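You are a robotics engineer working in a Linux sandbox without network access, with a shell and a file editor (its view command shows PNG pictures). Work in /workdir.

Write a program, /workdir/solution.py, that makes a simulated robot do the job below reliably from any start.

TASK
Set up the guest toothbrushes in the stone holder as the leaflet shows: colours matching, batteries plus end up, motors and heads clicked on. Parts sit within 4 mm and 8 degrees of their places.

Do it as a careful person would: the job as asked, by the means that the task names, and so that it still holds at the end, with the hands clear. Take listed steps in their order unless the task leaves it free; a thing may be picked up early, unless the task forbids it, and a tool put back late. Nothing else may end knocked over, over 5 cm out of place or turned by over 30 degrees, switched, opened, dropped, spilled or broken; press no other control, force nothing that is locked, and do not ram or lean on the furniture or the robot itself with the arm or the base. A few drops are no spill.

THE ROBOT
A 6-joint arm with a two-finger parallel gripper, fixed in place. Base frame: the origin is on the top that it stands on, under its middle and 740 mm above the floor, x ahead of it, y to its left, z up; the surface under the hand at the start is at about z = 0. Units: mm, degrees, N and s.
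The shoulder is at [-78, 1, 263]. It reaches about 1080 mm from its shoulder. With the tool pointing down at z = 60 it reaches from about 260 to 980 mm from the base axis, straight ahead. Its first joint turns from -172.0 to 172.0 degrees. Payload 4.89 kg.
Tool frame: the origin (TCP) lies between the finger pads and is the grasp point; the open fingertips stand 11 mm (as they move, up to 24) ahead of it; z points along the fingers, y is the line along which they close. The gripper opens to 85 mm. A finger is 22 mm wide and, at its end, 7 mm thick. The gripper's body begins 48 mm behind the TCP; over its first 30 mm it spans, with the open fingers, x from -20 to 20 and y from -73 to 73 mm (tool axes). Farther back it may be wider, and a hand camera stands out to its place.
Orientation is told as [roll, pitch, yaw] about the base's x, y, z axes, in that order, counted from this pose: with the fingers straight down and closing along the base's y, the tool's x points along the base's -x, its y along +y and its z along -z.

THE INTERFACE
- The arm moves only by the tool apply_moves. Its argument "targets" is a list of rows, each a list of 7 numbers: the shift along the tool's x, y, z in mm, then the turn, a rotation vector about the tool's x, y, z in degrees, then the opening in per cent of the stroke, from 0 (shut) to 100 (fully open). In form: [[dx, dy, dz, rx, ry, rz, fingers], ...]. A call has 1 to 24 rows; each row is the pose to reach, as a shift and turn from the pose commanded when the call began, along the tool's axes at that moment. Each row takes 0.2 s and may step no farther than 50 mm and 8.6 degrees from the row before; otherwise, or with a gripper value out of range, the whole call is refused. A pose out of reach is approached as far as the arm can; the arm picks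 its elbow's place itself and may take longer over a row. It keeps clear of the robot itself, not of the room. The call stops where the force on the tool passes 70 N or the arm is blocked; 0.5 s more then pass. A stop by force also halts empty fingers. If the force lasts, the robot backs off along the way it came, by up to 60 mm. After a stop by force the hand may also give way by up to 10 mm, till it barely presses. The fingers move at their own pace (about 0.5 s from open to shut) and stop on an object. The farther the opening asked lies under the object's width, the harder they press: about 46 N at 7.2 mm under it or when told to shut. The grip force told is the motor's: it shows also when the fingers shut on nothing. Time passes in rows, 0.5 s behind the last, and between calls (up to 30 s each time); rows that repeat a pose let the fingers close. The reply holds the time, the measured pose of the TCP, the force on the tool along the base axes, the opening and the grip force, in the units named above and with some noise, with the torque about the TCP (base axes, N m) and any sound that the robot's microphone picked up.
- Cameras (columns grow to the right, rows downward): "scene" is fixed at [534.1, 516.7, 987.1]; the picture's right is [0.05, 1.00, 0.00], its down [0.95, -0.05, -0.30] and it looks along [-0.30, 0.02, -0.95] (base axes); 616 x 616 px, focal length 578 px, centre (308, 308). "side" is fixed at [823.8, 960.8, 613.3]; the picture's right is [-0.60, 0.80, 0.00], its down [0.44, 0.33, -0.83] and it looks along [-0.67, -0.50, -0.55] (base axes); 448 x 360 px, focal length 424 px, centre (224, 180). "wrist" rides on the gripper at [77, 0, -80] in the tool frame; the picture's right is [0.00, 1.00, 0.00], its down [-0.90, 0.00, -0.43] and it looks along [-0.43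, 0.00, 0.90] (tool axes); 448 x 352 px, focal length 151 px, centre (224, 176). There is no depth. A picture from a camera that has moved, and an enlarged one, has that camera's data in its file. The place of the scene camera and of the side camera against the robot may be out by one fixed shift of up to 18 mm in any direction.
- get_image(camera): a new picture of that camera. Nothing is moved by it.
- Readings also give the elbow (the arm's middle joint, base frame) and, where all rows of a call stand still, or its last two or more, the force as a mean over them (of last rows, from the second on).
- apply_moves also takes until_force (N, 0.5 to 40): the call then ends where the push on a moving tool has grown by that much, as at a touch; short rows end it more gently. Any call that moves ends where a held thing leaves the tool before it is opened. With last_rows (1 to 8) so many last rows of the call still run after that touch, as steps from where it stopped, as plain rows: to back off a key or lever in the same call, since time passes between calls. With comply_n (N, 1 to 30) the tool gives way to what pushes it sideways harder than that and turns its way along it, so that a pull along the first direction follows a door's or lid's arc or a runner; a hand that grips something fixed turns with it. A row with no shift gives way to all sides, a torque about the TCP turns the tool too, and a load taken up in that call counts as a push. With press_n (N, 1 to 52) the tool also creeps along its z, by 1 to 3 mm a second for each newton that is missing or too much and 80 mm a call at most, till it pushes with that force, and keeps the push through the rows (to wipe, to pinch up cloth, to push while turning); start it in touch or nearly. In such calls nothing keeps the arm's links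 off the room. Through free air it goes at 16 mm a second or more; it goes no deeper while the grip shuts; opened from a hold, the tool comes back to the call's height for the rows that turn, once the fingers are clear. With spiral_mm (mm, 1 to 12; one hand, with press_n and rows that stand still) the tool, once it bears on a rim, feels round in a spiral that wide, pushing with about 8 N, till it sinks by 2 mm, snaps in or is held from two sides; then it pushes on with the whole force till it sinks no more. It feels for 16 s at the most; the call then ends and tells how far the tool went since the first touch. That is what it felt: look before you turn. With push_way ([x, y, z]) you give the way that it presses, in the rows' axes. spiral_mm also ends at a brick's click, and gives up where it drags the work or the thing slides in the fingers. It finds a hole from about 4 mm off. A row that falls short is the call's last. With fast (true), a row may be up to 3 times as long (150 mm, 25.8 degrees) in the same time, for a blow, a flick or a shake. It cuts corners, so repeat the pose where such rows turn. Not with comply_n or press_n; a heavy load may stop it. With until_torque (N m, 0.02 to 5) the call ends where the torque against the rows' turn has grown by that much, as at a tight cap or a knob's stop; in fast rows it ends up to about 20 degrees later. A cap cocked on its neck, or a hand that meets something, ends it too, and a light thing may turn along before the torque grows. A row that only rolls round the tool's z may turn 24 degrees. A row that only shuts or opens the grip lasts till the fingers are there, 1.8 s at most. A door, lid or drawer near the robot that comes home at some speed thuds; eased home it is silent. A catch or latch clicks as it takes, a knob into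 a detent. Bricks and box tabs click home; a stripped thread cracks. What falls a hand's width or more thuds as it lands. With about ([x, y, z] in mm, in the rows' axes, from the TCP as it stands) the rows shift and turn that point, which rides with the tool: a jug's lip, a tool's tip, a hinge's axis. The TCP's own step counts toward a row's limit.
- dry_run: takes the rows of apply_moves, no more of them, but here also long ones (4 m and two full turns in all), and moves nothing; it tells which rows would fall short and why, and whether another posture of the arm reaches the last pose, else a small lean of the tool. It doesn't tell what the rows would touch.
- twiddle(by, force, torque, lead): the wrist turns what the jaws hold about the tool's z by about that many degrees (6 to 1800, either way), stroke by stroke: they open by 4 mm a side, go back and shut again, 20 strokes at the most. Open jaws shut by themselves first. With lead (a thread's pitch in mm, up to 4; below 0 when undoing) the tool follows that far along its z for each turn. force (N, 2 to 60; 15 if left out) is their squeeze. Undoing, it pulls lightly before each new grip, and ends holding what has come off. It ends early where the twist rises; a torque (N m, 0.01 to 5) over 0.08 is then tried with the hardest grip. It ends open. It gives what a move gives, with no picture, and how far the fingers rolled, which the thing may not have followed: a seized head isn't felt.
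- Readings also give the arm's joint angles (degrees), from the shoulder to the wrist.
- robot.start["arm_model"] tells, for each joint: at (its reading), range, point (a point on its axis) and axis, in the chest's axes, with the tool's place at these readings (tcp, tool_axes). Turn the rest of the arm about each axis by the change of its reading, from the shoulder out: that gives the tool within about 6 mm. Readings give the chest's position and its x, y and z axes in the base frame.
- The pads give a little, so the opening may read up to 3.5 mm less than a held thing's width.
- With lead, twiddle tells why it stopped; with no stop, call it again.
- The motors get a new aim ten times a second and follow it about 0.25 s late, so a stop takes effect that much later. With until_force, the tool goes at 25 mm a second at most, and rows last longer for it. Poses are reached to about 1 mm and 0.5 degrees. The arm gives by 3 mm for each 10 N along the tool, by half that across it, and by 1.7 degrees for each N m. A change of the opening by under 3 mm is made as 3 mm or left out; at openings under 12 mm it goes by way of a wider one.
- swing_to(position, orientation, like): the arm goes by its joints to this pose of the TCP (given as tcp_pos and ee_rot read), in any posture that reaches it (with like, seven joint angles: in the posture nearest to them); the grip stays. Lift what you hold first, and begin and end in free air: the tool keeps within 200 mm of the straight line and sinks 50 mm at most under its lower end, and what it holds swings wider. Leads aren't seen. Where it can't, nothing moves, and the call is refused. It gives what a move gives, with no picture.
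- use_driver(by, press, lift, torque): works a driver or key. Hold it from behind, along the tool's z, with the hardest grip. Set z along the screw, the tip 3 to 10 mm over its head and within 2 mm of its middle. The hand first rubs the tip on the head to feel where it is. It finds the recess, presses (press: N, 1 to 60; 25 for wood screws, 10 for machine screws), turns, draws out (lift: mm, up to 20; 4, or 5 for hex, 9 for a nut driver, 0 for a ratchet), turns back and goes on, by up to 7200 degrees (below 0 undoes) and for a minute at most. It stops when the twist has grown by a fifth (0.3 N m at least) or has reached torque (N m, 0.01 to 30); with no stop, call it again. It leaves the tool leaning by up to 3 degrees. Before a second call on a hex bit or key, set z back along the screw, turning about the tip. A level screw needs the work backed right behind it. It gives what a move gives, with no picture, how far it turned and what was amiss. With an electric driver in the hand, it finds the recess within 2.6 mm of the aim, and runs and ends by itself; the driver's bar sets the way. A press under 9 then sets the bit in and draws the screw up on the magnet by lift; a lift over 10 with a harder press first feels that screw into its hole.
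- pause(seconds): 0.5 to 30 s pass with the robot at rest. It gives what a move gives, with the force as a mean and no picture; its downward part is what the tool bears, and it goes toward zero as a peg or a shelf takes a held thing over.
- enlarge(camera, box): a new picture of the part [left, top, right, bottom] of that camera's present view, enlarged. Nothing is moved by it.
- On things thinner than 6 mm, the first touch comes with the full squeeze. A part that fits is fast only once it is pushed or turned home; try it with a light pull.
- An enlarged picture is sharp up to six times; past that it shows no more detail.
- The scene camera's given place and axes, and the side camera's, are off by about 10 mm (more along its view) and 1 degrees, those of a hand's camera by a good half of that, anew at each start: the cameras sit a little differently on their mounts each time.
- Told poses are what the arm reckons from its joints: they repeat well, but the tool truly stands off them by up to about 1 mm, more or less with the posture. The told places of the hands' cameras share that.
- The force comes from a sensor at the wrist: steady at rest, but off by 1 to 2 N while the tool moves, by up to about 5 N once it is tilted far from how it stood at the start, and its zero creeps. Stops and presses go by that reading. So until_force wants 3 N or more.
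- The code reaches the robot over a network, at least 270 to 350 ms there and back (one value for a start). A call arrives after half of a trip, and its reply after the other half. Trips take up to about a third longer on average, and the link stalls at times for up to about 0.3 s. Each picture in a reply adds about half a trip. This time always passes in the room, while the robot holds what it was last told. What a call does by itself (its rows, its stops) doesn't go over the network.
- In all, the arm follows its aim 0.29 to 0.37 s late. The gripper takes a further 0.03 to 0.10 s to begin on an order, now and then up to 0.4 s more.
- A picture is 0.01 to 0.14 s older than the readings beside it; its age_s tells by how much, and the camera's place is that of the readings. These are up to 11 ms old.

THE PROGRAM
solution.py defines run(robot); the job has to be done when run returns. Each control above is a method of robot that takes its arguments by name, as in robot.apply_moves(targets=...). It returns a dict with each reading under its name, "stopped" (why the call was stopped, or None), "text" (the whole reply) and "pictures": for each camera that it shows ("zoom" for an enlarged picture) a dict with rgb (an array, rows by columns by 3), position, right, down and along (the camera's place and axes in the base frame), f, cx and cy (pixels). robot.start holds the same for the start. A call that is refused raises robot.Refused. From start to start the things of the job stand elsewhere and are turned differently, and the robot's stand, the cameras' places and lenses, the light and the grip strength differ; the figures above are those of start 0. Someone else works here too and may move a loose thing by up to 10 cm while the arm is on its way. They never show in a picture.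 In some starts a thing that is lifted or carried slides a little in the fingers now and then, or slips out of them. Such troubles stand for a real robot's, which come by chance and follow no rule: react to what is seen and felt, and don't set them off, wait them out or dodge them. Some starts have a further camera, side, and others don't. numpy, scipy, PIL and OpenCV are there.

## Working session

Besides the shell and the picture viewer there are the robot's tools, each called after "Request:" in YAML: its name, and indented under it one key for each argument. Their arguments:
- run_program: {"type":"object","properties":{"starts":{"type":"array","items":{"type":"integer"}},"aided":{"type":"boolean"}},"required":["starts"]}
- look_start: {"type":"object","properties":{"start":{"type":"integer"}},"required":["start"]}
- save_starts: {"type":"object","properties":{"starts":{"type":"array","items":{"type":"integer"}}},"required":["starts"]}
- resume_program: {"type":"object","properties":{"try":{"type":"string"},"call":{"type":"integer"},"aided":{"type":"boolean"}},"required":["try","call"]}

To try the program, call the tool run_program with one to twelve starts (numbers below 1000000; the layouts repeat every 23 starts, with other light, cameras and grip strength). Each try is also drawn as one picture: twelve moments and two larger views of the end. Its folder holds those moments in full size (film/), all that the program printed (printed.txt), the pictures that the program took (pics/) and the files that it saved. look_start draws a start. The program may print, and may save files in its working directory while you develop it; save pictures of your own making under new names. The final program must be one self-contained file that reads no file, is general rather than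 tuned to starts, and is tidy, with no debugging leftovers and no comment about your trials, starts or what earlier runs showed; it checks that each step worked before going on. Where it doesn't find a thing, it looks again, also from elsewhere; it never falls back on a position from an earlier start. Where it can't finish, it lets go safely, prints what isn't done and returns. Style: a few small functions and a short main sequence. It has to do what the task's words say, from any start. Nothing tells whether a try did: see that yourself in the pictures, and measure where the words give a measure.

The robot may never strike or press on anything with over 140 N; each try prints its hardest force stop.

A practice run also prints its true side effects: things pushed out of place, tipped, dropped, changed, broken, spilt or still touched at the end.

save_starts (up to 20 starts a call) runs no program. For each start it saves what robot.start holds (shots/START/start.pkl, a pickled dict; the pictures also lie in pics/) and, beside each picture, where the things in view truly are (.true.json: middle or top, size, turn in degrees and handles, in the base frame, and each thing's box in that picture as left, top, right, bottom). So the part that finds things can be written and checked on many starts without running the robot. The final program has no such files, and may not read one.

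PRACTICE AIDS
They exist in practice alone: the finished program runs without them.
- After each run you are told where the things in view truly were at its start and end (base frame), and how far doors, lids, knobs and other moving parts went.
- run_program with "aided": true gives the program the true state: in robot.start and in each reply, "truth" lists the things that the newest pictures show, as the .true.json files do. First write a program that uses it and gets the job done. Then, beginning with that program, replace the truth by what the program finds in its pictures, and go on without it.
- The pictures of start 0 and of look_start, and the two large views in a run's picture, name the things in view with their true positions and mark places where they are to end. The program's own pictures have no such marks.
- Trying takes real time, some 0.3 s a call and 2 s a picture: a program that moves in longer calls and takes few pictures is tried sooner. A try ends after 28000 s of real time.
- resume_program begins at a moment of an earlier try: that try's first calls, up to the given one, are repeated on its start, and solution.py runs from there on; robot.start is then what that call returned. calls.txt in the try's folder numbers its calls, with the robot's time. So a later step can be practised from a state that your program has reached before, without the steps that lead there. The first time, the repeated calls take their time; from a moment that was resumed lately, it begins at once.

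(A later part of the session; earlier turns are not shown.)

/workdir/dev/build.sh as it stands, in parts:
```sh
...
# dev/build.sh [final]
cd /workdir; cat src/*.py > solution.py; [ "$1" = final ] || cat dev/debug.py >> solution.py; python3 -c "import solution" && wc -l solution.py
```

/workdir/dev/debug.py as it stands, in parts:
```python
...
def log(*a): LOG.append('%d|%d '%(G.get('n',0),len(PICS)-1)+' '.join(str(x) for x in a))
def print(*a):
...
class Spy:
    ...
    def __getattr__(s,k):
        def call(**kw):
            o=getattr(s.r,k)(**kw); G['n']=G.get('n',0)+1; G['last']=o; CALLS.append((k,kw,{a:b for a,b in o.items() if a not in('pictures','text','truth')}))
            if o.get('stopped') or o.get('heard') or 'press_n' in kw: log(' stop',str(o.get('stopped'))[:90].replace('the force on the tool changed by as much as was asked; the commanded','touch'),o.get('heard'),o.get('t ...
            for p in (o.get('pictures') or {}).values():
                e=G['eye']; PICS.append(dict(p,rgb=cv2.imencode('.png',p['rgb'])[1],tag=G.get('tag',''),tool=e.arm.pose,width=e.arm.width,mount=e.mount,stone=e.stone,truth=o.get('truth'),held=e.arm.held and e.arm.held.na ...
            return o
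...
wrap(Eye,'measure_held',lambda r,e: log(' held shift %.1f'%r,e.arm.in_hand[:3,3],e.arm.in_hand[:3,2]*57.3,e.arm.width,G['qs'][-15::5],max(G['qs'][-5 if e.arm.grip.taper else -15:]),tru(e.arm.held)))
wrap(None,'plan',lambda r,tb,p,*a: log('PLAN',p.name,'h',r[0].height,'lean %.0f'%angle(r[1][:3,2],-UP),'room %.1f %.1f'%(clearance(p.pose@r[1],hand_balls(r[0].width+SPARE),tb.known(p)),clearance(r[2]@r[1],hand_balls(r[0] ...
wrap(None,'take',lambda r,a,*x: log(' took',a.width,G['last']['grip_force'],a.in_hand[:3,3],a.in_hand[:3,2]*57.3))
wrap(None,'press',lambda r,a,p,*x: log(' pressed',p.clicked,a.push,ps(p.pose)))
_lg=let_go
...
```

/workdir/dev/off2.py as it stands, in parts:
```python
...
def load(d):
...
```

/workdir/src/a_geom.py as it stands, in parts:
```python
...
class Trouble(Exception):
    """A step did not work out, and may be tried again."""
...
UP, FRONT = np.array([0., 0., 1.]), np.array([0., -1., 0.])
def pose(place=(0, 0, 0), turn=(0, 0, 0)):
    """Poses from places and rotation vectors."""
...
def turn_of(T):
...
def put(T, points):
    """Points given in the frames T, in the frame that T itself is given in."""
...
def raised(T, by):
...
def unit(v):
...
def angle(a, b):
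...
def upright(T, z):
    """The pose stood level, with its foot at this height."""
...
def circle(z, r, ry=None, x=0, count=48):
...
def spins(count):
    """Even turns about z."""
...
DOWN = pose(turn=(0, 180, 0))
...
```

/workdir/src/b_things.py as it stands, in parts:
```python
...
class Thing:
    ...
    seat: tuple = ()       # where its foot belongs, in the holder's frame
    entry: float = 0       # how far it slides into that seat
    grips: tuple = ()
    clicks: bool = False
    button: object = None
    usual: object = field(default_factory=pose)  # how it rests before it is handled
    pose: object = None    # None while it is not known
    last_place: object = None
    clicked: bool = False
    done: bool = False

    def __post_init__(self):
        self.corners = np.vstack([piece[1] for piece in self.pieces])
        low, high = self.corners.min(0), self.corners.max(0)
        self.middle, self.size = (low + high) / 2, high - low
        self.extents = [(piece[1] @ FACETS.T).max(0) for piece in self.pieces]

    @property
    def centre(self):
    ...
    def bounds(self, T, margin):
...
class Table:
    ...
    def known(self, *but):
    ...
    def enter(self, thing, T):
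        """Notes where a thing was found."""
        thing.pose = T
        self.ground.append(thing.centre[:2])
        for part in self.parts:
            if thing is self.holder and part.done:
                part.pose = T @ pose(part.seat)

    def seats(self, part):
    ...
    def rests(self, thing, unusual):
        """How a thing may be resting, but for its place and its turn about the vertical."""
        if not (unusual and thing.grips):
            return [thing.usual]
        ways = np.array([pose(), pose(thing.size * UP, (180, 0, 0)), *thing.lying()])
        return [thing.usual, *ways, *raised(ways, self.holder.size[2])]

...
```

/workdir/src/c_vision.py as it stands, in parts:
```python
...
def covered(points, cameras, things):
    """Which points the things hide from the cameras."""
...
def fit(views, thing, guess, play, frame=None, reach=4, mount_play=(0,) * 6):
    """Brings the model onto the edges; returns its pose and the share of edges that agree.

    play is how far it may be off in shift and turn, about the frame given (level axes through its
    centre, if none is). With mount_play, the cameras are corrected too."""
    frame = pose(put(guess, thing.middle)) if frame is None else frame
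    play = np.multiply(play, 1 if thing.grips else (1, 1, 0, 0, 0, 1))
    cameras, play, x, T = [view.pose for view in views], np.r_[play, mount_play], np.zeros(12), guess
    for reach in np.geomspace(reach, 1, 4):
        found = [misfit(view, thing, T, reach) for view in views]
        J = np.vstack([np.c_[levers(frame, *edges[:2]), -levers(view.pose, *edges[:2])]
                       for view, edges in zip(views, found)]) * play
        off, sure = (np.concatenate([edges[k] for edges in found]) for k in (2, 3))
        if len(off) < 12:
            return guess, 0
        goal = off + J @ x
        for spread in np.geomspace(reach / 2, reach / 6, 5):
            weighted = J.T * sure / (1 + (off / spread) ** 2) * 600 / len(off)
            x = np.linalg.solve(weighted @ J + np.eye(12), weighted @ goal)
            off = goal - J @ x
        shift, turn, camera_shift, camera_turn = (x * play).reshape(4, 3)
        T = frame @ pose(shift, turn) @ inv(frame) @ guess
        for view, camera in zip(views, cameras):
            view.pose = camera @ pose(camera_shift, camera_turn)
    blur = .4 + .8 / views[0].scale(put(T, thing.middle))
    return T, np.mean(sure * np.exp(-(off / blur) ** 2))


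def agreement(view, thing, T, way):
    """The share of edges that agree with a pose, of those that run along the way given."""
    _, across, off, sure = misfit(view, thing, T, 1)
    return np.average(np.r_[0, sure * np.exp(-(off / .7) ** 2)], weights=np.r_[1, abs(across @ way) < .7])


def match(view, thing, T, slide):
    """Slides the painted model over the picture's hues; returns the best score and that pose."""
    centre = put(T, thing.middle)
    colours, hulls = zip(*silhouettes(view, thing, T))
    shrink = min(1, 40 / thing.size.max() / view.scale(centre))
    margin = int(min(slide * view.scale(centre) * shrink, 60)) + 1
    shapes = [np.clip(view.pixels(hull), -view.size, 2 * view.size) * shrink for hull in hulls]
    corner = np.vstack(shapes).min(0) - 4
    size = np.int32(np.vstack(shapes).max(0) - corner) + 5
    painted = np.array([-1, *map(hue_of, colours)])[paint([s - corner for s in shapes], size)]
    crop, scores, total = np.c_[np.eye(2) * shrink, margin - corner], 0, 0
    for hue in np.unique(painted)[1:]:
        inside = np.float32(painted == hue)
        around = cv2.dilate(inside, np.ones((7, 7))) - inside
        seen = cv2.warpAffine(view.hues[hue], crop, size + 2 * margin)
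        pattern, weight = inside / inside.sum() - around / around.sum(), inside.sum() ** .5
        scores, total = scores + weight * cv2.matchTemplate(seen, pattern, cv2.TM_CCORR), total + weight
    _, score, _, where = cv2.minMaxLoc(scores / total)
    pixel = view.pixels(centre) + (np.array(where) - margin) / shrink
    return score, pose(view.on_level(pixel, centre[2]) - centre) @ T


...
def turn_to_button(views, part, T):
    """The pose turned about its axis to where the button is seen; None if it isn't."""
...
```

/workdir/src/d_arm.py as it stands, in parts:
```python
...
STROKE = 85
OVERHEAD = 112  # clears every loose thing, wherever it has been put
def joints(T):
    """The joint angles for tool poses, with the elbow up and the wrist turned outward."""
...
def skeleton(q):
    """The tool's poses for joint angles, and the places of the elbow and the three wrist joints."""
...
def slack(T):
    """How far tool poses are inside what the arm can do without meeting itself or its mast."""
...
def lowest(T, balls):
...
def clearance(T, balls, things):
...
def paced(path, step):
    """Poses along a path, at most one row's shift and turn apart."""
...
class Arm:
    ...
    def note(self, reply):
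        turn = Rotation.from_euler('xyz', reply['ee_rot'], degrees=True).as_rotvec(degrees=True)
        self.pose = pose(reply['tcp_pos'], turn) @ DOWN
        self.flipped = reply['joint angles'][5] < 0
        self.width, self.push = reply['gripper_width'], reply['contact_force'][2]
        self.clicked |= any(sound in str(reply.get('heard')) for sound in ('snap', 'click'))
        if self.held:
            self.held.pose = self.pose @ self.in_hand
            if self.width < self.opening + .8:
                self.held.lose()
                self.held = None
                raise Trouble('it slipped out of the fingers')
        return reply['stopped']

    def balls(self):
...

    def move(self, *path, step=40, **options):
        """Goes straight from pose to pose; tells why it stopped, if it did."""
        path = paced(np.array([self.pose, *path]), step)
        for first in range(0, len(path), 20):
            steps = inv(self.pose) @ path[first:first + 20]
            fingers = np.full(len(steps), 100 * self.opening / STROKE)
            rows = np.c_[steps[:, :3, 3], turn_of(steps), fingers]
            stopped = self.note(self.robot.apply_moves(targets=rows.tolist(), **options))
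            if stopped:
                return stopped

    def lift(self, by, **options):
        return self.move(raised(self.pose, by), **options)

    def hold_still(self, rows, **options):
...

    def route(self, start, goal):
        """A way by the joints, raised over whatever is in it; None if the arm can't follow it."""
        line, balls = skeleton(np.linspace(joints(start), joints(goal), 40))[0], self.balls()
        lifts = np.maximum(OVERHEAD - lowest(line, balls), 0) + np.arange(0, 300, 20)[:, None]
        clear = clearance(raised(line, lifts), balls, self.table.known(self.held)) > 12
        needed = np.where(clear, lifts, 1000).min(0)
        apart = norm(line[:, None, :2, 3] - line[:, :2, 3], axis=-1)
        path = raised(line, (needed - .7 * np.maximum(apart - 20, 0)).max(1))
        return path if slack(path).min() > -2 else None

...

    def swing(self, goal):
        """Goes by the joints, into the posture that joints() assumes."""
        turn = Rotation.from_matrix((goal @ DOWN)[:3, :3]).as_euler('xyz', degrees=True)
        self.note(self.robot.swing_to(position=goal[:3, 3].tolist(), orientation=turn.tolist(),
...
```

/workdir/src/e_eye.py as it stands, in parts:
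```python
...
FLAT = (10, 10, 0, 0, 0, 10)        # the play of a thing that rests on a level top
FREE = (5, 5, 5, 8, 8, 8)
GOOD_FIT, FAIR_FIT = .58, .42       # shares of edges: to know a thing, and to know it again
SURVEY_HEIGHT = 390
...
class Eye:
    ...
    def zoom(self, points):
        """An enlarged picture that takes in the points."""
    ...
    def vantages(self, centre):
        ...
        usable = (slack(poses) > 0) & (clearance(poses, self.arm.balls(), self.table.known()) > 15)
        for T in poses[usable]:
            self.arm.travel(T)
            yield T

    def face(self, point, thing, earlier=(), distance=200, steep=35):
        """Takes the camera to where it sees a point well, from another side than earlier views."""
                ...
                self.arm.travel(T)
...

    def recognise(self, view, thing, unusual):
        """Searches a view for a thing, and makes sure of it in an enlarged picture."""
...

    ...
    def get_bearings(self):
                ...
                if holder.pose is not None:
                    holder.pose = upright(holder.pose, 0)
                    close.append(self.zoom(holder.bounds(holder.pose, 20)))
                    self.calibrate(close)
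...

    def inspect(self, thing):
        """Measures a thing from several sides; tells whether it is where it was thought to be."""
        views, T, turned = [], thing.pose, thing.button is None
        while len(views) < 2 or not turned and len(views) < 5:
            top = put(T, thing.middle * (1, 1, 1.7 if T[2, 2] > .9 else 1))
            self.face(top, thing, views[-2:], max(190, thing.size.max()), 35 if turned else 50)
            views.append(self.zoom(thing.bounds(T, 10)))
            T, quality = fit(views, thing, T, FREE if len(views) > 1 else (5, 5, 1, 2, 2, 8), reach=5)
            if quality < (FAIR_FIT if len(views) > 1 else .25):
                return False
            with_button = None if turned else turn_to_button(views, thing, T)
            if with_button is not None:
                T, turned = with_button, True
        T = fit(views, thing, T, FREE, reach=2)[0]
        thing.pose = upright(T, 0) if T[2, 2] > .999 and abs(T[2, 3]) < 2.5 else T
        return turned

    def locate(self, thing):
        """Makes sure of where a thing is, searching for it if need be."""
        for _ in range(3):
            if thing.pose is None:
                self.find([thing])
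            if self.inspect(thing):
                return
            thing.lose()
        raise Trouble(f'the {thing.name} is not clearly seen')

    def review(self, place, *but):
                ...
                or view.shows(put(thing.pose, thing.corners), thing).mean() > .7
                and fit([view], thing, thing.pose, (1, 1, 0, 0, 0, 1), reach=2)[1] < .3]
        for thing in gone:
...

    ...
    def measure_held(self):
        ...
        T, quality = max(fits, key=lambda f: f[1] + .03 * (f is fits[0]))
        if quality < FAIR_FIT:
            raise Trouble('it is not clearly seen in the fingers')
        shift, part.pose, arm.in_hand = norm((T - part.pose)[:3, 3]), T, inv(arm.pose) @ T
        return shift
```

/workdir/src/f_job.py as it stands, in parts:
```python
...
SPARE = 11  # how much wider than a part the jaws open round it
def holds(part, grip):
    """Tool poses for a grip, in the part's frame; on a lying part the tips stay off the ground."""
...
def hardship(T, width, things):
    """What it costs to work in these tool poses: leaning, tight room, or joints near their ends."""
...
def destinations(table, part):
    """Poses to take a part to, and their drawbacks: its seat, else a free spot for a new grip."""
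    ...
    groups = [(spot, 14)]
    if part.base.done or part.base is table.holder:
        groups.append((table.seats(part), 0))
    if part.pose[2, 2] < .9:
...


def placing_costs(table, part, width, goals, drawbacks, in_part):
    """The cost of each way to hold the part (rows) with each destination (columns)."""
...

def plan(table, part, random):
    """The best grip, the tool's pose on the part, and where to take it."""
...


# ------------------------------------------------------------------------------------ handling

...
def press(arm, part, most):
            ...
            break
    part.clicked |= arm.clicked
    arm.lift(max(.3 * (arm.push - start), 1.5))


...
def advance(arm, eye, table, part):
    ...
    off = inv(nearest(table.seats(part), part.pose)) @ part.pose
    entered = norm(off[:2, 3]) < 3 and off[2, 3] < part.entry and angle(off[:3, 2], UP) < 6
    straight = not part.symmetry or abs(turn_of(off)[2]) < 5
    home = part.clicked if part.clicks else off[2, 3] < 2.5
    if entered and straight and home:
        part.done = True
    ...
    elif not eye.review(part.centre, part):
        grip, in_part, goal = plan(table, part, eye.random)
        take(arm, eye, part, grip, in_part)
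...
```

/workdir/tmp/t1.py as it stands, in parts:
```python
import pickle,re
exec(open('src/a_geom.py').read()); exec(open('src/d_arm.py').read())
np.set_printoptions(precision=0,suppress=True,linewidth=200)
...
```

View /workdir/tmp/a.png

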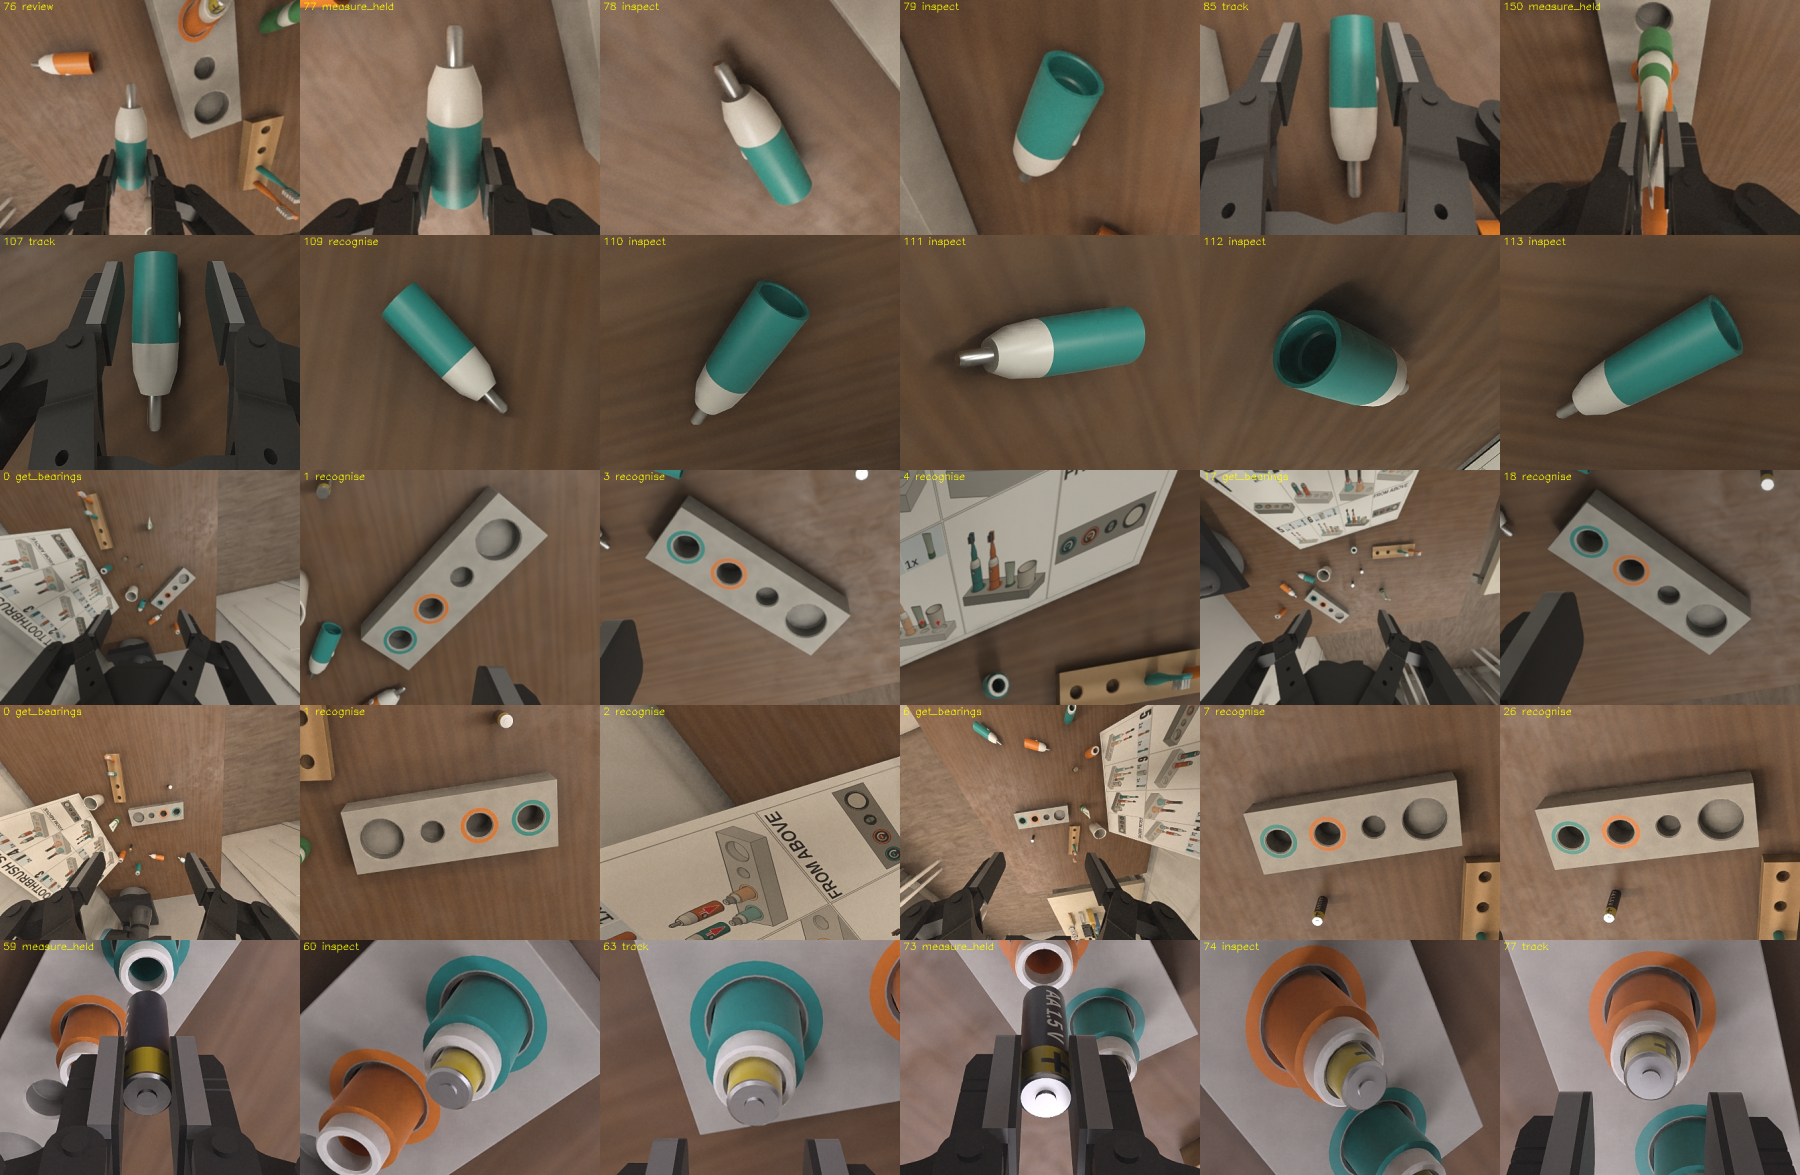

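```bash
cd /workdir && ls runs/016_start13; grep -E "^ *(293|294|295)\b" runs/016_start13/calls.txt | cut -c1-400; cat > dev/p1.py <<'EOF'
exec(open('dev/off2.py').read())
C=pickle.load(open('runs/016_start13/log.pkl','rb'))[1]
for n in (293,294): print(C[n-1][2])
Q=[]
for d in glob.glob('runs/016_*'):
    C=pickle.load(open(d+'/log.pkl','rb'))[1]; P=None
    for n,(k,kw,o) in enumerate(C,1):
        if 'tcp_pos' not in o: continue
        T=pose(o['tcp_pos'],Rotation.from_euler('xyz',o['ee_rot'],degrees=True).as_rotvec(degrees=True))@DOWN
        if k=='apply_moves' and P is not None and not o['stopped']:
            r=kw['targets'][-1]; G=P@pose(r[:3],r[3:6]); e=norm((G-T)[:3,3])
            if e>2.5: print(d[-7:],n,'%.1f'%e,joints(T),joints(G),slack(G))
        P=T; Q.append(np.delete(o['joint angles'],2))
print(np.min(Q,0),np.max(Q,0))
EOF
python3 dev/p1.py
```

```text
calls.txt
film
film.png
log.pkl
log.txt
pics
printed.txt
solution.py
293 447.6 s apply_moves
294 449.2 s apply_moves
295 450.8 s apply_moves
{'stopped': None, 'time_s': 447.6, 'tcp_pos': [525.2, -305.5, 62.1], 'ee_rot': [-12.9, 50.4, 140.0], 'contact_force': [-0.3, 1.3, -0.3], 'wrist_torque': [-0.03, -0.2, -0.12], 'gripper_width': 38.3, 'grip_force': 0.0, 'joint angles': [-59.5, 51.2, 0.0, 136.9, 233.7, 62.5, 166.1], 'elbow': [233.9, -282.2, 529.1], "joints allow a turn about the tool's z of": [10.0, -340.0], 'chest position': [0.0, 0.1, 263.2], 'chest axes': [[1.0, 0.0, 0.0], [0.0, 1.0, 0.0], [0.0, 0.0, 1.0]]}
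{'stopped': None, 'time_s': 449.2, 'tcp_pos': [525.1, -305.0, 52.0], 'ee_rot': [-12.9, 50.4, 140.0], 'contact_force': [0.2, 1.6, -0.1], 'wrist_torque': [-0.05, -0.12, -0.16], 'gripper_width': 38.3, 'grip_force': 0.0, 'joint angles': [-59.5, 53.2, 0.0, 136.3, 235.1, 62.6, 166.1], 'elbow': [239.0, -290.0, 518.0], 'out of reach, approached as far as the arm can': "row 3 (row 3: the arm would meet the robot's body; short by 4.0 mm and 0.0 degrees)", "joints allow a turn about the tool's z of": [0.0, -340.0], 'chest position': [0.0, 0.1, 263.2], 'chest axes': [[1.0, 0.0, 0.0], [0.0, 1.0, 0.0], [0.0, 0.0, 1.0]]}
_start8 178 3.0 [ 37.5    4.9  132.06 140.45  98.84  70.1 ] [ 37.59   4.74 131.64 139.71  99.22  70.07] 19.736227310336886
_start8 199 2.8 [ 32.11  12.2  133.72 146.08  89.58 136.91] [ 31.96  12.52 133.86 146.39  89.58 136.76] 26.135374774805598
_start8 202 2.6 [ 32.1   12.45 133.68 146.57  89.59 136.91] [ 31.96  12.66 133.93 146.96  89.52 136.76] 26.06555469218455
_start8 205 10.2 [ 32.08  12.25 133.82 146.37  89.59 136.88] [ 32.15  10.92 133.27 144.83  89.67 136.95] 25.91677402441782
_start8 206 4.7 [ 32.    10.59 133.36 144.03  89.51 136.79] [ 32.08   9.98 133.13 143.4   89.59 136.88] 24.979185500298847
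_start8 3121 2.9 [ 61.58  39.21  83.88 137.65  95.15  22.68] [ 61.67  38.9   84.15 138.06  95.37  22.8 ] 53.45330302118302
_start8 3283 2.6 [ 54.21  33.53  93.49 139.4   95.03  26.44] [ 54.12  33.12  93.93 139.76  94.8   26.46] 48.11790797252377
_start8 3329 2.7 [ 72.91  30.86  92.25  93.03 111.68 115.82] [ 73.29  30.58  92.55  93.4  111.93 115.9 ] 41.99510986400674
_start8 3634 2.6 [ 86.87   0.89 142.52 137.88 114.03  15.76] [ 86.69   1.38 142.13 137.76 113.95  15.67] 9.174095911959824
start10 321 2.7 [ 73.23  25.34 110.23 135.49  90.11  -5.97] [ 73.25  25.49 110.55 136.05  90.1   -5.95] 36.911740347759334
start10 324 5.7 [ 73.2   25.43 110.33 135.76  90.    -6.  ] [ 73.2   24.86 110.09 134.95  90.    -6.  ] 36.30069105024311
start10 326 3.1 [ 73.19  19.08 107.45 126.63  89.99  -6.01] [ 73.19  19.03 107.03 126.16  89.99  -6.01] 30.468504936192485
start10 411 2.5 [ 67.06  24.95 110.9  135.67  89.59 -51.14] [ 67.02  25.1  111.18 136.16  89.52 -51.18] 38.20820932285901
start10 416 8.6 [ 67.02  25.01 111.14 136.23  89.42 -51.18] [ 67.    24.22 110.56 134.65  89.37 -51.2 ] 37.329991782882125
start10 418 5.7 [ 67.08  19.09 107.71 126.4   89.55 -51.13] [ 67.03  18.5  107.69 126.27  89.42 -51.17] 31.603724747171906
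start10 457 2.5 [ 73.09  16.72 104.85 121.45  89.81  -6.91] [ 73.05  16.84 105.1  121.81  89.71  -6.95] 28.31994549686229
start10 463 6.7 [ 73.07  17.06 105.54 122.77  89.78  -6.93] [ 73.09  16.67 104.9  121.64  89.79  -6.91] 28.1317348104759
start10 465 3.6 [ 73.17  14.62 102.52 116.92  89.83  -6.83] [ 73.08  14.29 102.5  116.96  89.78  -6.92] 25.758711482591167
start10 506 2.7 [ 67.5   16.48 105.53 122.02  90.41 -14.5 ] [ 67.51  16.69 105.7  122.29  90.44 -14.49] 29.65915691575609
start10 507 2.6 [ 67.52  16.6  105.39 122.    90.41 -14.48] [ 67.5   16.67 105.71 122.39  90.41 -14.5 ] 29.645627638449003
start10 511 4.5 [ 67.47  16.85 105.87 122.83  90.39 -14.63] [ 67.44  16.58 105.47 122.12  90.29 -14.66] 29.56708523272642
start10 513 3.0 [ 67.45  14.19 103.12 117.31  90.41 -14.55] [ 67.49  14.12 102.73 116.86  90.41 -14.51] 27.098795051835104
start13 176 2.7 [-46.78   7.79 139.82 147.9   89.89 -91.98] [-46.78   8.17 139.99 148.36  89.89 -91.98] 20.007511070956582
start13 178 8.9 [-46.69   7.6  139.81 147.4   89.9  -91.89] [-46.72   6.3  139.33 146.02  89.89 -91.92] 20.673730472776015
start13 179 2.8 [-46.77   5.47 139.21 144.68  89.9  -91.97] [-46.69   5.03 139.03 144.05  89.9  -91.89] 20.030391493081837
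start13 294 23.7 [-59.44  53.2  136.29 235.06  62.58 166.17] [-59.24  57.5  134.62 237.66  63.11 166.18] 5.824704126738311
start13 385 6.4 [-46.67   5.21 139.6  144.91  90.2  -91.77] [-46.69   4.22 139.04 143.17  90.2  -91.79] 19.22331564114496
start13 462 6.5 [-41.54  11.76 131.01 142.58  90.3  -90.83] [-41.53  10.94 130.5  141.04  90.31 -90.82] 25.93613869171766
start13 464 2.9 [-41.54   5.4  128.39 133.69  90.3  -90.84] [-41.53   5.12 128.09 133.01  90.3  -90.83] 20.117657117040757
start13 495 3.2 [ -47.07  -11.01  128.88  117.73   89.99 -131.17] [ -46.59  -11.38  128.88  117.68   90.3  -130.44] 3.6187826399414007
start13 508 2.5 [ -46.09   -8.02  132.6   125.22   90.77 -129.7 ] [ -46.21   -7.79  132.8   125.51   90.76 -129.82] 7.208684104775837
start13 512 5.7 [ -46.33   -7.59  133.12  126.04   90.61 -129.93] [ -46.16   -7.98  132.44  124.96   90.76 -129.76] 7.0239855600685175
start13 564 6.9 [ -41.55    0.52  125.51  126.37   90.13 -125.95] [ -41.44    0.11  124.68  125.04   90.18 -125.84] 15.107679289670214
start13 654 2.6 [-35.75  35.3   94.89 148.42  98.34 119.35] [-35.61  35.38  95.07 148.8   98.24 119.3 ] 50.37961214758334
_start5 281 6.4 [ 65.83  20.88 117.6  138.17  89.68 -71.27] [ 65.75  20.24 117.18 136.94  89.52 -71.36] 33.68497733198295
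_start5 283 2.8 [ 65.82  13.9  114.12 127.7   89.68 -71.29] [ 65.82  13.72 113.81 127.11  89.65 -71.28] 27.146986388381137
_start5 445 2.5 [ 60.94  22.92 114.23 137.14  90.4    0.04] [ 60.87  23.19 114.29 137.38  90.3   -0.03] 37.95299854949369
_start5 448 5.3 [ 60.94  23.04 114.32 137.56  90.4    0.04] [ 60.88  22.51 114.01 136.62  90.3   -0.02] 37.273687262813375
_start5 450 4.2 [ 60.98  16.41 111.36 128.07  90.4    0.08] [ 60.94  16.26 110.82 127.28  90.4    0.04] 31.00345208264665
_start5 496 8.0 [ 66.    11.55 113.04 125.06  90.17 -32.7 ] [ 65.94  11.07 112.19 123.6   90.14 -32.76] 24.46821452307899
_start5 498 3.8 [ 66.01   8.97 109.77 118.54  90.25 -32.69] [ 65.95   8.5  109.87 118.78  90.09 -32.75] 21.891162942117486
_start5 544 6.3 [ 60.79  14.42 108.98 123.17  90.04 -37.71] [ 60.83  14.07 108.31 122.09  90.1  -37.67] 28.850292608994092
_start5 546 3.1 [ 60.69  11.87 105.86 117.1   89.85 -37.81] [ 60.75  11.48 105.96 117.3   89.98 -37.75] 26.27921526936377
start11 511 2.5 [ 41.72   9.81 133.61 143.29  89.61 -31.78] [ 41.78  10.18 133.7  143.67  89.66 -31.72] 25.175788619893737
start11 513 9.8 [ 41.77   9.9  133.83 143.83  89.59 -31.73] [ 41.76   8.53 133.18 141.67  89.55 -31.74] 23.527780109076353
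start11 515 3.7 [ 41.79   1.34 129.4  130.21  89.73 -31.71] [ 41.83   0.76 129.52 130.43  89.67 -31.67] 15.758127421548442
start11 598 8.4 [ 48.08   6.84 137.89 144.94  89.93  97.78] [ 48.02   5.61 137.16 142.68  89.89  97.72] 20.607795421000752
start11 649 7.0 [ 41.64  -2.05 128.   126.36  89.56 132.25] [ 41.6   -2.56 127.23 125.    89.49 132.2 ] 12.4413983108977
start11 698 5.3 [ 47.54  -6.2  131.91 126.6   89.34 138.35] [ 47.52  -6.64 131.35 125.6   89.34 138.33] 8.36036932520145
_start1 334 5.8 [ 28.01  24.58 112.09 137.3   90.04 132.61] [ 28.1   24.01 111.74 136.25  90.19 132.7 ] 39.011770778461226
_start1 336 3.4 [ 27.98  19.67 109.89 130.06  90.05 132.59] [ 28.01  19.51 109.52 129.53  90.05 132.61] 34.51070327762329
_start1 414 4.0 [ 30.84  20.32 118.63 139.04  89.89  82.84] [ 30.92  19.94 118.26 138.1   90.01  82.92] 34.9420646182071
_start1 416 2.5 [ 30.81  13.84 115.56 129.49  89.89  82.81] [ 30.84  13.65 115.35 129.08  89.89  82.84] 28.64708447303886
_start1 465 2.5 [ 28.11  16.03 105.81 121.75  90.18 -62.89] [ 28.16  16.3  105.84 121.91  90.22 -62.84] 31.296813633854775
_start1 471 7.8 [ 28.13  16.43 106.41 122.97  90.18 -62.87] [ 28.19  16.01 105.6  121.6   90.22 -62.81] 31.006256215795414
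_start1 473 4.3 [ 28.14  13.78 103.83 117.75  90.18 -62.86] [ 28.12  13.63 103.34 117.1   90.18 -62.88] 28.626293680077502
_start1 515 2.6 [ 30.87  10.75 112.99 123.87  89.97 120.87] [ 30.87  10.92 113.23 124.28  89.97 120.87] 25.922243584607365
_start1 519 3.4 [ 30.88  11.05 113.44 124.77  89.93 120.88] [ 30.9   10.89 113.01 124.04  89.97 120.9 ] 25.894866857926182
_start9 317 2.6 [ 65.65  23.12 113.98 137.1   90.    95.15] [ 65.6   23.26 114.31 137.67  90.01  95.  ] 36.749250145011615
_start9 320 7.2 [ 65.7   23.26 114.02 137.36  90.21  95.2 ] [ 65.7   22.58 113.51 135.97  90.19  95.2 ] 36.0411768535534
_start9 322 3.8 [ 65.71  17.07 111.05 128.    90.19  95.21] [ 65.69  16.85 110.77 127.69  90.21  95.19] 30.310002572417762
_start9 424 6.4 [ 64.58  17.15 123.69 141.21  90.34  42.38] [ 64.55  16.44 123.2  139.8   90.28  42.35] 30.216172593318813
_start9 468 6.6 [ 65.47  14.45 108.96 123.47  89.79  79.57] [ 65.45  14.   108.41 122.47  89.79  79.55] 27.529442947182464
_start9 470 2.5 [ 65.42  11.87 105.78 117.3   89.76  79.02] [ 65.46  11.56 105.87 117.49  89.79  79.56] 25.085087880457106
_start9 516 2.5 [ 64.41   6.87 117.65 124.69  90.37  79.31] [ 64.56   7.14 117.74 124.97  90.49  79.46] 20.905647062431267
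_start9 521 8.0 [ 64.49   7.31 118.21 125.79  90.36  79.39] [ 64.47   6.77 117.39 124.33  90.37  79.37] 20.5654775099966
_start9 550 6.1 [ 59.92 -16.1  131.3  134.52  84.73 -14.4 ] [ 59.64 -16.97 132.18 134.49  84.59 -14.81] -1.970938668175254
[ -79.2  -16.1   16.6   50.4   36.9 -169.7] [113.9  73.9 154.6 235.1 152.2 168.3]
```

```bash
cd /workdir && grep -l dry_run runs/0*/solution.py dev/*.py | head -5; grep -h -A3 "dry_run" $(grep -l dry_run runs/0*/solution.py | tail -1) | cut -c1-220 | head; grep -ih "fall short\|reach" runs/00*/printed.txt runs/01[0-3]*/printed.txt | cut -c1-330 | sort -u | head -6; grep -h -A7 "^19[0-9]|.*held" runs/016_start8/log.txt | cut -c1-150 | head -3; sed -n '/^17[0-9]|/,/^21[0-9]|/p' runs/016_start8/log.txt | cut -c1-150 | head -12
```

```text
runs/005_start0/solution.py
runs/012_start0/solution.py
dev/e1.py
dev/e7.py
        r=robot.dry_run(targets=[[*map(float,d[:3,3]),*map(float,rvec(d[:3,:3])),47] for d in D])
        out.append((Q,r['text']))
    pickle.dump(out,open('dry.pkl','wb'))
    print(r)
 [194.0, 487.0, 148.9] [0.5, 0.0, -125.1] F [0.3, -0.2, 0.0] T [0.03, 0.02, -0.02] w 85.1 0.1 None ['out of reach, approached as far as the arm can: row 7 (row 7: joint 6 at its end (1 is at the shoulder); short by 4.0 mm and 9.0 degrees)']
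 [211.5, 487.2, 129.5] [-0.1, -0.1, -127.2] F [-0.1, -0.3, 0.1] T [0.04, -0.01, 0.0] w 85.1 0.1 None ['out of reach, approached as far as the arm can: row 19 (row 19: joint 6 at its end (1 is at the shoulder); short by 1.0 mm and 6.0 degrees)']
[166, 185, 30] 0 would fall short: row 1, 2 (row 1: the arm would meet the robot's body; short by 136.0 mm and 0.0 degrees; another posture of the arm reaches the last pose) ['stopped', 'text', 'would fall short', 'truth', 'pictures']
[166, 185, 30] 90 would fall short: row 1, 2 (row 1: the arm would meet the robot's body; short by 136.0 mm and 23.0 degrees; another posture of the arm reaches the last pose) ['stopped', 'text', 'would fall short', 'truth', 'pictures']
[217, 74, 30] 0 would fall short: row 2 (row 2: the arm would meet the robot's body; short by 230.0 mm and 0.0 degrees; no clear posture reaches the last pose from here; it does with the tool turned by [0.0, 15.0, 0.0] degrees about the base axes) ['stopped', 'text', 'would fall short', 'truth', 'pictures']
[217, 74, 30] 90 would fall short: row 1, 2 (row 1: the arm would meet the robot's body; short by 37.0 mm and 5.0 degrees; no clear posture reaches the last pose from here; it does with the tool turned by [0.0, 15.0, 0.0] degrees about the base axes) ['stopped', 'text', 'would fall short', 'truth', 'pictures']
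170|82  track battery for the teal handle (377.0 856.5 0.0 | tilt 0.0 yaw -2.5) q0.84 err [-0.  -0.5 -0.5] yaw 148.0 tilt 0
172|83  track battery for the teal handle (377.1 856.5 0.0 | tilt 0.0 yaw -2.5) q0.88 err [ 0.1 -0.5 -0.5] yaw 148.0 tilt 0
176|83  took 14.0 34.2 [ 6.9  0.  57.8] [ -9.8  -0.  -56.5]
181|85  track teal handle (335.4 330.5 7.8 | tilt 0.8 yaw -49.2) q0.91 err [-1.2  0.2 -0.5] yaw -20.0 tilt 0
182|86  held shift 0.7 [ 7.6 -0.1 57.6] [ -9.5  -0.  -56.5] 13.5 [66, 53, 43] 76 err [-0.9  0.5 -0.3] yaw 44.0 tilt 0
185|86  stop stopped in row 15: touch po None [335.0, 331.7, 101.1] [-0.8, 0.3, 0.7] 13.5
185|86  let go (336.7 330.8 43.0 | tilt 0.3 yaw -108.0) [-0.8, 0.3, 0.7]
194|88 inspect battery for the teal handle True (335.3 330.1 41.7 | tilt 2.5 yaw -108.6) q0.57 err [-1.1  1.   3.2] yaw 48.0 tilt 0
198|88  stop stopped in row 6: touch pos None [335.3, 331.8, 112.0] [-0.4, 0.1, 1.1] 0.0
205|88  pressed False 11.3 (335.3 330.1 41.7 | tilt 2.5 yaw -108.6)
213|90 inspect battery for the teal handle True (337.2 330.7 38.2 | tilt 0.3 yaw -109.1) q0.87 err [ 0.1  0.7 -0.3] yaw 48.0 tilt 0
```

```bash
cd /workdir && for s in 1 5 8 9 10 11 13; do echo == $s; grep -h -A2 "inspect .* False" runs/016_start$s/log.txt | grep -v "teal motor" | grep -v '^--' | cut -c1-140 | head -9; done; echo; cat runs/016_*/log.txt | grep -E "inspect|track" | awk '{for(i=1;i<=NF;i++) if ($i ~ /^q0/) {q=substr($i,2); if (q+0<0.56) print}}' | cut -c1-140 | head -30;  grep -h "took" runs/016_*/log.txt | awk '$3>40' | cut -c1-60; grep -h bearings runs/016_*/log.txt | cut -c1-170
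```

```text
== 1
== 5
371|100 inspect orange motor False (40.1 440.2 14.6 | tilt 90.0 yaw -60.0) q0.24 err [-5.  -2.6  0.6] yaw 28.0 tilt 91
375|102 recognise orange motor (45.8 443.0 14.3 | tilt 90.7 yaw -60.6) 0.87 err [-0.5 -0.4 -0.2] yaw 28.0 tilt 91
389|106 inspect orange motor True (46.1 442.8 14.7 | tilt 91.0 yaw -60.7) q0.85 err [ 0.5 -0.2 -0.1] yaw 28.0 tilt 91
== 8
1026|340 inspect orange motor True (216.9 493.3 14.3 | tilt 90.8 yaw -123.9) q0.91 err [ 0.2 -0.4 -0.4] yaw -124.0 tilt 91
1100|364 inspect orange motor True (217.2 493.1 14.1 | tilt 90.9 yaw -124.0) q0.88 err [ 0.4 -0.4 -0.6] yaw -124.0 tilt 91
1177|388 inspect orange motor True (217.2 493.1 14.7 | tilt 91.1 yaw -124.1) q0.87 err [ 0.3 -0.5 -0.2] yaw -124.0 tilt 91
1252|412 inspect orange motor True (217.1 493.2 14.0 | tilt 90.8 yaw -123.9) q0.91 err [ 0.4 -0.4 -0.6] yaw -124.0 tilt 91
1332|436 inspect orange motor True (216.8 493.2 14.4 | tilt 90.9 yaw -123.9) q0.87 err [ 0.  -0.4 -0.2] yaw -124.0 tilt 91
1402|460 inspect orange motor True (216.8 493.1 14.3 | tilt 90.8 yaw -123.9) q0.90 err [ 0.  -0.4 -0.4] yaw -124.0 tilt 91
1476|484 inspect orange motor True (217.1 493.5 14.2 | tilt 90.6 yaw -123.9) q0.90 err [ 0.4 -0.1 -0.2] yaw -124.0 tilt 91
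1549|508 inspect orange motor True (216.9 493.4 14.3 | tilt 91.1 yaw -124.0) q0.86 err [ 0.2 -0.2 -0.6] yaw -124.0 tilt 91
1621|532 inspect orange motor True (217.6 492.9 14.3 | tilt 91.1 yaw -124.0) q0.89 err [ 0.7 -0.6 -0.5] yaw -124.0 tilt 91
== 9
380|109 inspect orange motor False (321.9 359.4 0.0 | tilt 0.0 yaw -34.0) q0.72 err [ 0.6 -0.9 -0. ] yaw -62.0 tilt 0
385|111 recognise orange motor (321.4 359.8 -0.1 | tilt 0.2 yaw -73.6) 0.89 err [ 0.1 -0.3 -0.1] yaw -62.0 tilt 0
392|113 inspect orange motor True (322.7 360.3 0.0 | tilt 0.0 yaw -65.9) q0.73 err [1.3 0.1 0. ] yaw -62.0 tilt 0
== 10
== 11
== 13

371|100 inspect orange motor False (40.1 440.2 14.6 | tilt 90.0 yaw -60.0) q0.24 err [-5.  -2.6  0.6] yaw 28.0 tilt 91
592|153  took 52.8 17.0 [ 0.8  0.  71.8] [ -0.4  -0.  -57.3]
588|151  took 52.0 20.7 [-0.7 -0.3 71.5] [  0.2   0.3 -57.3]
762|203  took 52.4 19.4 [-0.1  0.1 71.2] [  0.1  -0.1 -57.3]
675|166  took 53.1 17.9 [ 0.3 -0.2 71.1] [ -0.4   0.2 -57.3]
619|151  took 53.6 20.0 [-0.1 -0.2 72. ] [ -0.1   0.2 -57.3]
586|153  took 53.0 20.2 [-0.2 -0.3 71.5] [  0.1   0.3 -57.3]
28|12 bearings (391.4 374.6 0.0 | tilt 0.0 yaw -179.4) (39.9 586.9 -0.0 | tilt 0.0 yaw 91.7) [ 1.9 -1.4 -4.5] [0.6 0.3 0.1] [175. 167. 150.] q0.78
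27|12 bearings (179.9 553.6 0.0 | tilt 0.0 yaw -10.0) (7.6 431.4 0.0 | tilt 0.0 yaw 95.2) [ 4.6 -1.   5.4] [ 0.1 -0.8 -0. ] [141. 133. 120.] q0.86
31|12 bearings (180.8 370.3 0.0 | tilt 0.0 yaw 179.5) (-56.4 514.4 0.0 | tilt 0.0 yaw 85.9) [-0.9  0.1 -2.6] [-0.6  0.   0.1] [148. 145. 141.] q0.88
30|12 bearings (496.0 -182.5 0.0 | tilt 0.0 yaw -5.7) (572.9 43.7 0.0 | tilt 0.0 yaw -3.2) [ 2.1 -0.7  5. ] [ 0.  -0.5  0.2] [172. 159. 142.] q0.85
28|12 bearings (233.9 533.3 0.0 | tilt 0.0 yaw 8.8) (-85.9 615.1 0.0 | tilt 0.0 yaw 86.9) [-2.1  0.6  3.9] [ 0.2  0.1 -0.5] [138. 131. 120.] q0.86
28|12 bearings (318.2 417.9 0.0 | tilt 0.0 yaw 102.2) (-44.5 551.2 0.0 | tilt 0.0 yaw 90.7) [-0.2 -5.4  3.1] [-0.2  0.2  0.1] [153. 148. 134.] q0.89
29|12 bearings (135.8 453.6 0.0 | tilt 0.0 yaw -104.5) (-1.9 473.8 0.0 | tilt 0.0 yaw 84.7) [-1.5  0.8 -4.3] [-0.7 -0.5  0.3] [167. 159. 158.] q0.85
```

```bash
cd /workdir && python3 - <<'EOF'
def sub(p,*pairs):
    s=open(p).read()
    for a,b in pairs:
        if isinstance(a,tuple):
            i=s.index(a[0]); j=s.index(a[1],i) if a[1] else len(s); s=s[:i]+b+s[j:]
        else:
            assert s.count(a)==1,(p,a,s.count(a)); s=s.replace(a,b)
    open(p,'w').write(s)
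open('dev/ed.py','w').write('''def sub(p,*pairs):
    p='/workdir/'+p; s=open(p).read()
    for a,b in pairs:
        if isinstance(a,tuple):
            i=s.index(a[0]); j=s.index(a[1],i) if a[1] else len(s); s=s[:i]+b+s[j:]
        else:
            assert s.count(a)==1,(p,a,s.count(a)); s=s.replace(a,b)
    open(p,'w').write(s)
''')
sub('src/c_vision.py',("    play = np.multiply(play, 1 if thing.grips else (1, 1, 0, 0, 0, 1))\n",""),(("def agreement","def match("),""))
sub('src/b_things.py',
("    clicked: bool = False\n","    pressed: bool = False  # till it clicked, or harder than a click takes\n"),
("""        thing.pose = T
        self.ground.append(thing.centre[:2])
        for part in self.parts:
            if thing is self.holder and part.done:
                part.pose = T @ pose(part.seat)
""","""        standing = not thing.grips or T[2, 2] > .999 and abs(T[2, 3]) < 2.5
        thing.pose = upright(T, 0) if standing else T
        self.ground.append(thing.centre[:2])
        for part in self.parts:
            if thing is self.holder and part.done:
                part.pose = thing.pose @ pose(part.seat)
"""),
("        return [thing.usual, *ways, *raised(ways, self.holder.size[2])]","        return [raised(T, z) for T in ways for z in (0, self.block.size[2], self.holder.size[2])]"))
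sub('src/d_arm.py',
("        return reply['stopped']\n","        return reply['stopped'] or next((reply[key] for key in reply if 'out of reach' in key), None)\n"),
(("    def move(self","    def lift("),'''    def rows(self, path):
        steps = inv(self.pose) @ path
        turns, fingers = turn_of(steps), np.full(len(steps), 100 * self.opening / STROKE)
        for before, turn in zip(turns, turns[1:]):
            turn -= 360 * unit(turn) * (norm(turn - before) > 180)
        return np.c_[steps[:, :3, 3], turns, fingers].tolist()

    def move(self, *path, step=40, **options):
        """Goes straight from pose to pose; tells why it stopped, if it did."""
        path = paced(np.array([self.pose, *path]), step)
        for first in range(0, len(path), 20):
            rows = self.rows(path[first:first + 20])
            stopped = self.note(self.robot.apply_moves(targets=rows, **options))
            if stopped:
                return stopped

'''),
(("    def route(self","    def swing("),'''    def arc(self, start, goal):
        """A way by the joints, raised over whatever is in it; None if the arm can't follow it."""
        line, balls = skeleton(np.linspace(joints(start), joints(goal), 40))[0], self.balls()
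        lifts = np.maximum(OVERHEAD - lowest(line, balls), 0) + np.arange(0, 300, 20)[:, None]
        clear = clearance(raised(line, lifts), balls, self.table.known(self.held)) > 12
        needed = np.where(clear, lifts, 1000).min(0)
        apart = norm(line[:, None, :2, 3] - line[:, :2, 3], axis=-1)
        path = raised(line, (needed - .7 * np.maximum(apart - 20, 0)).max(1))
        return path if slack(path).min() > min(slack(start), 0) - 2 else None

    def route(self, start, goal):
        """One arc, else two by way of an easy posture, else None."""
        q = (joints(start) + joints(goal)) / 2
        for stops in ((start, goal), (start, skeleton([q[0], 15, 90, 105, 90, q[5]])[0], goal)):
            arcs = [self.arc(a, b) for a, b in zip(stops, stops[1:])]
            if all(arc is not None for arc in arcs):
                return np.vstack(arcs)

    def can_reach(self, first, second):
        """Whether the robot itself agrees that it can go to one pose and then to another."""
        path = []
        for start, goal in ((self.pose, first), (first, second)):
            route = self.route(start, goal)
            if route is None:
                return False
            path += [*route[np.linspace(0, len(route) - 1, 10, dtype=int)], goal]
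        return 'would fall short' not in self.robot.dry_run(targets=self.rows(path))

    def travel(self, goal):
        """Goes up, over and down to a pose."""
        path = self.route(self.pose, goal)
        if path is None:
            raise Trouble('there is no clear way')
        for stretch in (path[:1], path[1:], goal[None]):
            if abs(stretch[-1] - self.pose).max() > 1 or len(stretch) > 1:
                stopped = self.move(*stretch)
                if stopped:
                    raise Trouble(f'the arm fell short ({stopped})')

    def visit(self, goal):
        """Travels with an empty hand, and comes to rest; tells whether it got there."""
        try:
            self.travel(goal)
        except Trouble:
            return False
        self.hold_still(1)
        return True

'''))
sub('src/e_eye.py',
("""        for T in poses[usable]:
            self.arm.travel(T)
            yield T
""","""        return filter(self.arm.visit, poses[usable])
"""),
(("    def face(self","    def recognise("),'''    def face(self, point, thing, earlier=(), distance=200, steep=35, side=None):
        """Takes the camera to where it sees a point well: from the side given, else from another
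        one than earlier views."""
        count, draw, balls = 1500, self.random.uniform, self.arm.balls()
        turns = pose(turn=self.random.normal(0, (15, 15, 0), (count, 3))) @ spins(count) @ DOWN
        rays = unit(draw((-.5, -.5, 1), (.5, -.05, 1), (count, 3))) * draw(1, 2, (count, 1))
        poses = pose(point) @ turns @ pose(-put(self.lens, rays * distance))
        sights = put(poses, self.lens[:3, 3]) - point
        cost = (abs(joints(poses) - joints(self.arm.pose)).max(1) / 8 + norm(rays, axis=1) * 25
                + abs(angle(sights, UP) - steep) / 2 + np.maximum(10 - slack(poses), 0)
                + 40 * covered(point, point + sights, self.table.known(thing))
                + sum(np.maximum(65 - angle(sights, view.place - point), 0) for view in earlier)
                + (0 if side is None else angle(sights, side)))
        usable = (slack(poses) > 2) & (lowest(poses, balls) > OVERHEAD)
        poses = poses[usable][np.argsort(cost[usable])]
        poses = poses[clearance(poses, balls, self.table.known()) > 15]
        if not any(map(self.arm.visit, poses[:12])):
            raise Trouble(f'there is no place from which to see the {thing.name}')

'''),
("                    holder.pose = upright(holder.pose, 0)\n",""),
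(("    def inspect(self","    def locate("),'''    def inspect(self, thing):
        """Measures a thing from two sides; tells whether it is where it was thought to be."""
        views, T = [], thing.pose
        for play, enough in ((5, 5, 1, 2, 2, 8), POOR_FIT), (FREE, FAIR_FIT):
            top = put(T, thing.middle * (1, 1, 1.7 if T[2, 2] > .9 and thing.button is None else 1))
            self.face(top, thing, views, max(190, thing.size.max()))
            views.append(self.zoom(thing.bounds(T, 10)))
            T, quality = fit(views, thing, T, play if thing.grips else FLAT, reach=5)
            if quality < enough:
                return False
        self.table.enter(thing, fit(views, thing, T, FREE if thing.grips else FLAT, reach=2)[0])
        return thing.button is None or T[2, 2] < .9 or self.find_button(thing, views)

    def find_button(self, motor, views):
        """Looks at a standing motor from further sides, till its button is seen squarely."""
        for remaining in range(4, -1, -1):
            T = turn_to_button(views, motor, motor.pose)
            if T is not None:
                motor.pose = fit(views, motor, T, (.3, .3, 0, 0, 0, 8), T, reach=2)[0]
            sides = circle(0, 1) if T is None else motor.pose[None, :3, :3] @ FRONT
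            askew = np.min([angle(sides, view.place - motor.centre) for view in views], axis=0)
            if T is not None and askew[0] < 65 - 3 * remaining or not remaining:
                return T is not None
            self.face(motor.centre, motor, distance=190, steep=50, side=sides[askew.argmax()])
            views.append(self.zoom(motor.bounds(motor.pose, 10)))

'''),
("GOOD_FIT, FAIR_FIT = .58, .42       # shares of edges: to know a thing, and to know it again","GOOD_FIT, FAIR_FIT, POOR_FIT = .58, .42, .28  # shares of edges that agree"),
("(1, 1, 0, 0, 0, 1), reach=2)[1] < .3]","(1, 1, 0, 0, 0, 1), reach=2)[1] < POOR_FIT]"),
("""        if quality < FAIR_FIT:
            raise Trouble('it is not clearly seen in the fingers')
""","""        if quality < POOR_FIT:
            return 0
"""))
sub('src/f_job.py',
("    if part.base.done or part.base is table.holder:\n","    if part.button is None or part.pose[2, 2] > .9:  # the button is only known on a standing motor\n"),
(("def plan(table","# ------------------------------------------------------------------------------------ handling"),'''def plan(arm, table, part, random):
    """The best grip that the arm can do, the tool's pose on the part, and where to take it."""
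    goals, drawbacks = destinations(table, part)
    options = []
    for grip in part.grips:
        in_part = holds(part, grip)
        picking = hardship(part.pose @ in_part, grip.width + SPARE, table.known(part))
        picking += (in_part[:, :3, 0] @ FRONT < 0) * (part.symmetry == 1)  # its front is out of sight
        picking += random.uniform(0, .3, len(picking))
        in_part, picking = in_part[picking < np.inf], picking[picking < np.inf]
        if len(in_part):
            costs = picking[:, None] + placing_costs(table, part, grip.width, goals, drawbacks, in_part)
            options += [(cost.min(), grip, T, goals[cost.argmin()]) for T, cost in zip(in_part, costs)]
    for cost, grip, in_part, goal in sorted(options, key=lambda option: option[0])[:40]:
        if cost < np.inf and arm.can_reach(part.pose @ in_part, goal @ in_part):
            return grip, in_part, goal
    raise Trouble('there is no room to grip it')


'''),
("    part.clicked |= arm.clicked\n","    part.pressed |= arm.clicked or arm.push > 55\n"),
("""    entered = norm(off[:2, 3]) < 3 and off[2, 3] < part.entry and angle(off[:3, 2], UP) < 6
""","""    aside = norm(put(off, UP * (part.entry + part.size[2]) / 2)[:2])
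    entered = aside < 3.5 and off[2, 3] < part.entry and angle(off[:3, 2], UP) < 12
    part.pressed &= entered
"""),
("    home = part.clicked if part.clicks else off[2, 3] < 2.5\n","    home = off[2, 3] < 2.5 and (part.pressed or not part.clicks)\n"),
("plan(table, part, eye.random)","plan(arm, table, part, eye.random)"))
sub('dev/debug.py',("lambda r,tb,p,*a: log('PLAN'","lambda r,arm,tb,p,*a: log('PLAN'"),("p.clicked,a.push","p.pressed,a.push"),
("            for p in (o.get('pictures')","            for key in o:\n                if 'short' in key or 'out of reach' in key: log(' SHORT',k,o[key][:110])\n            for p in (o.get('pictures')"))
EOF
dev/build.sh
```

```text
1331 solution.py
```

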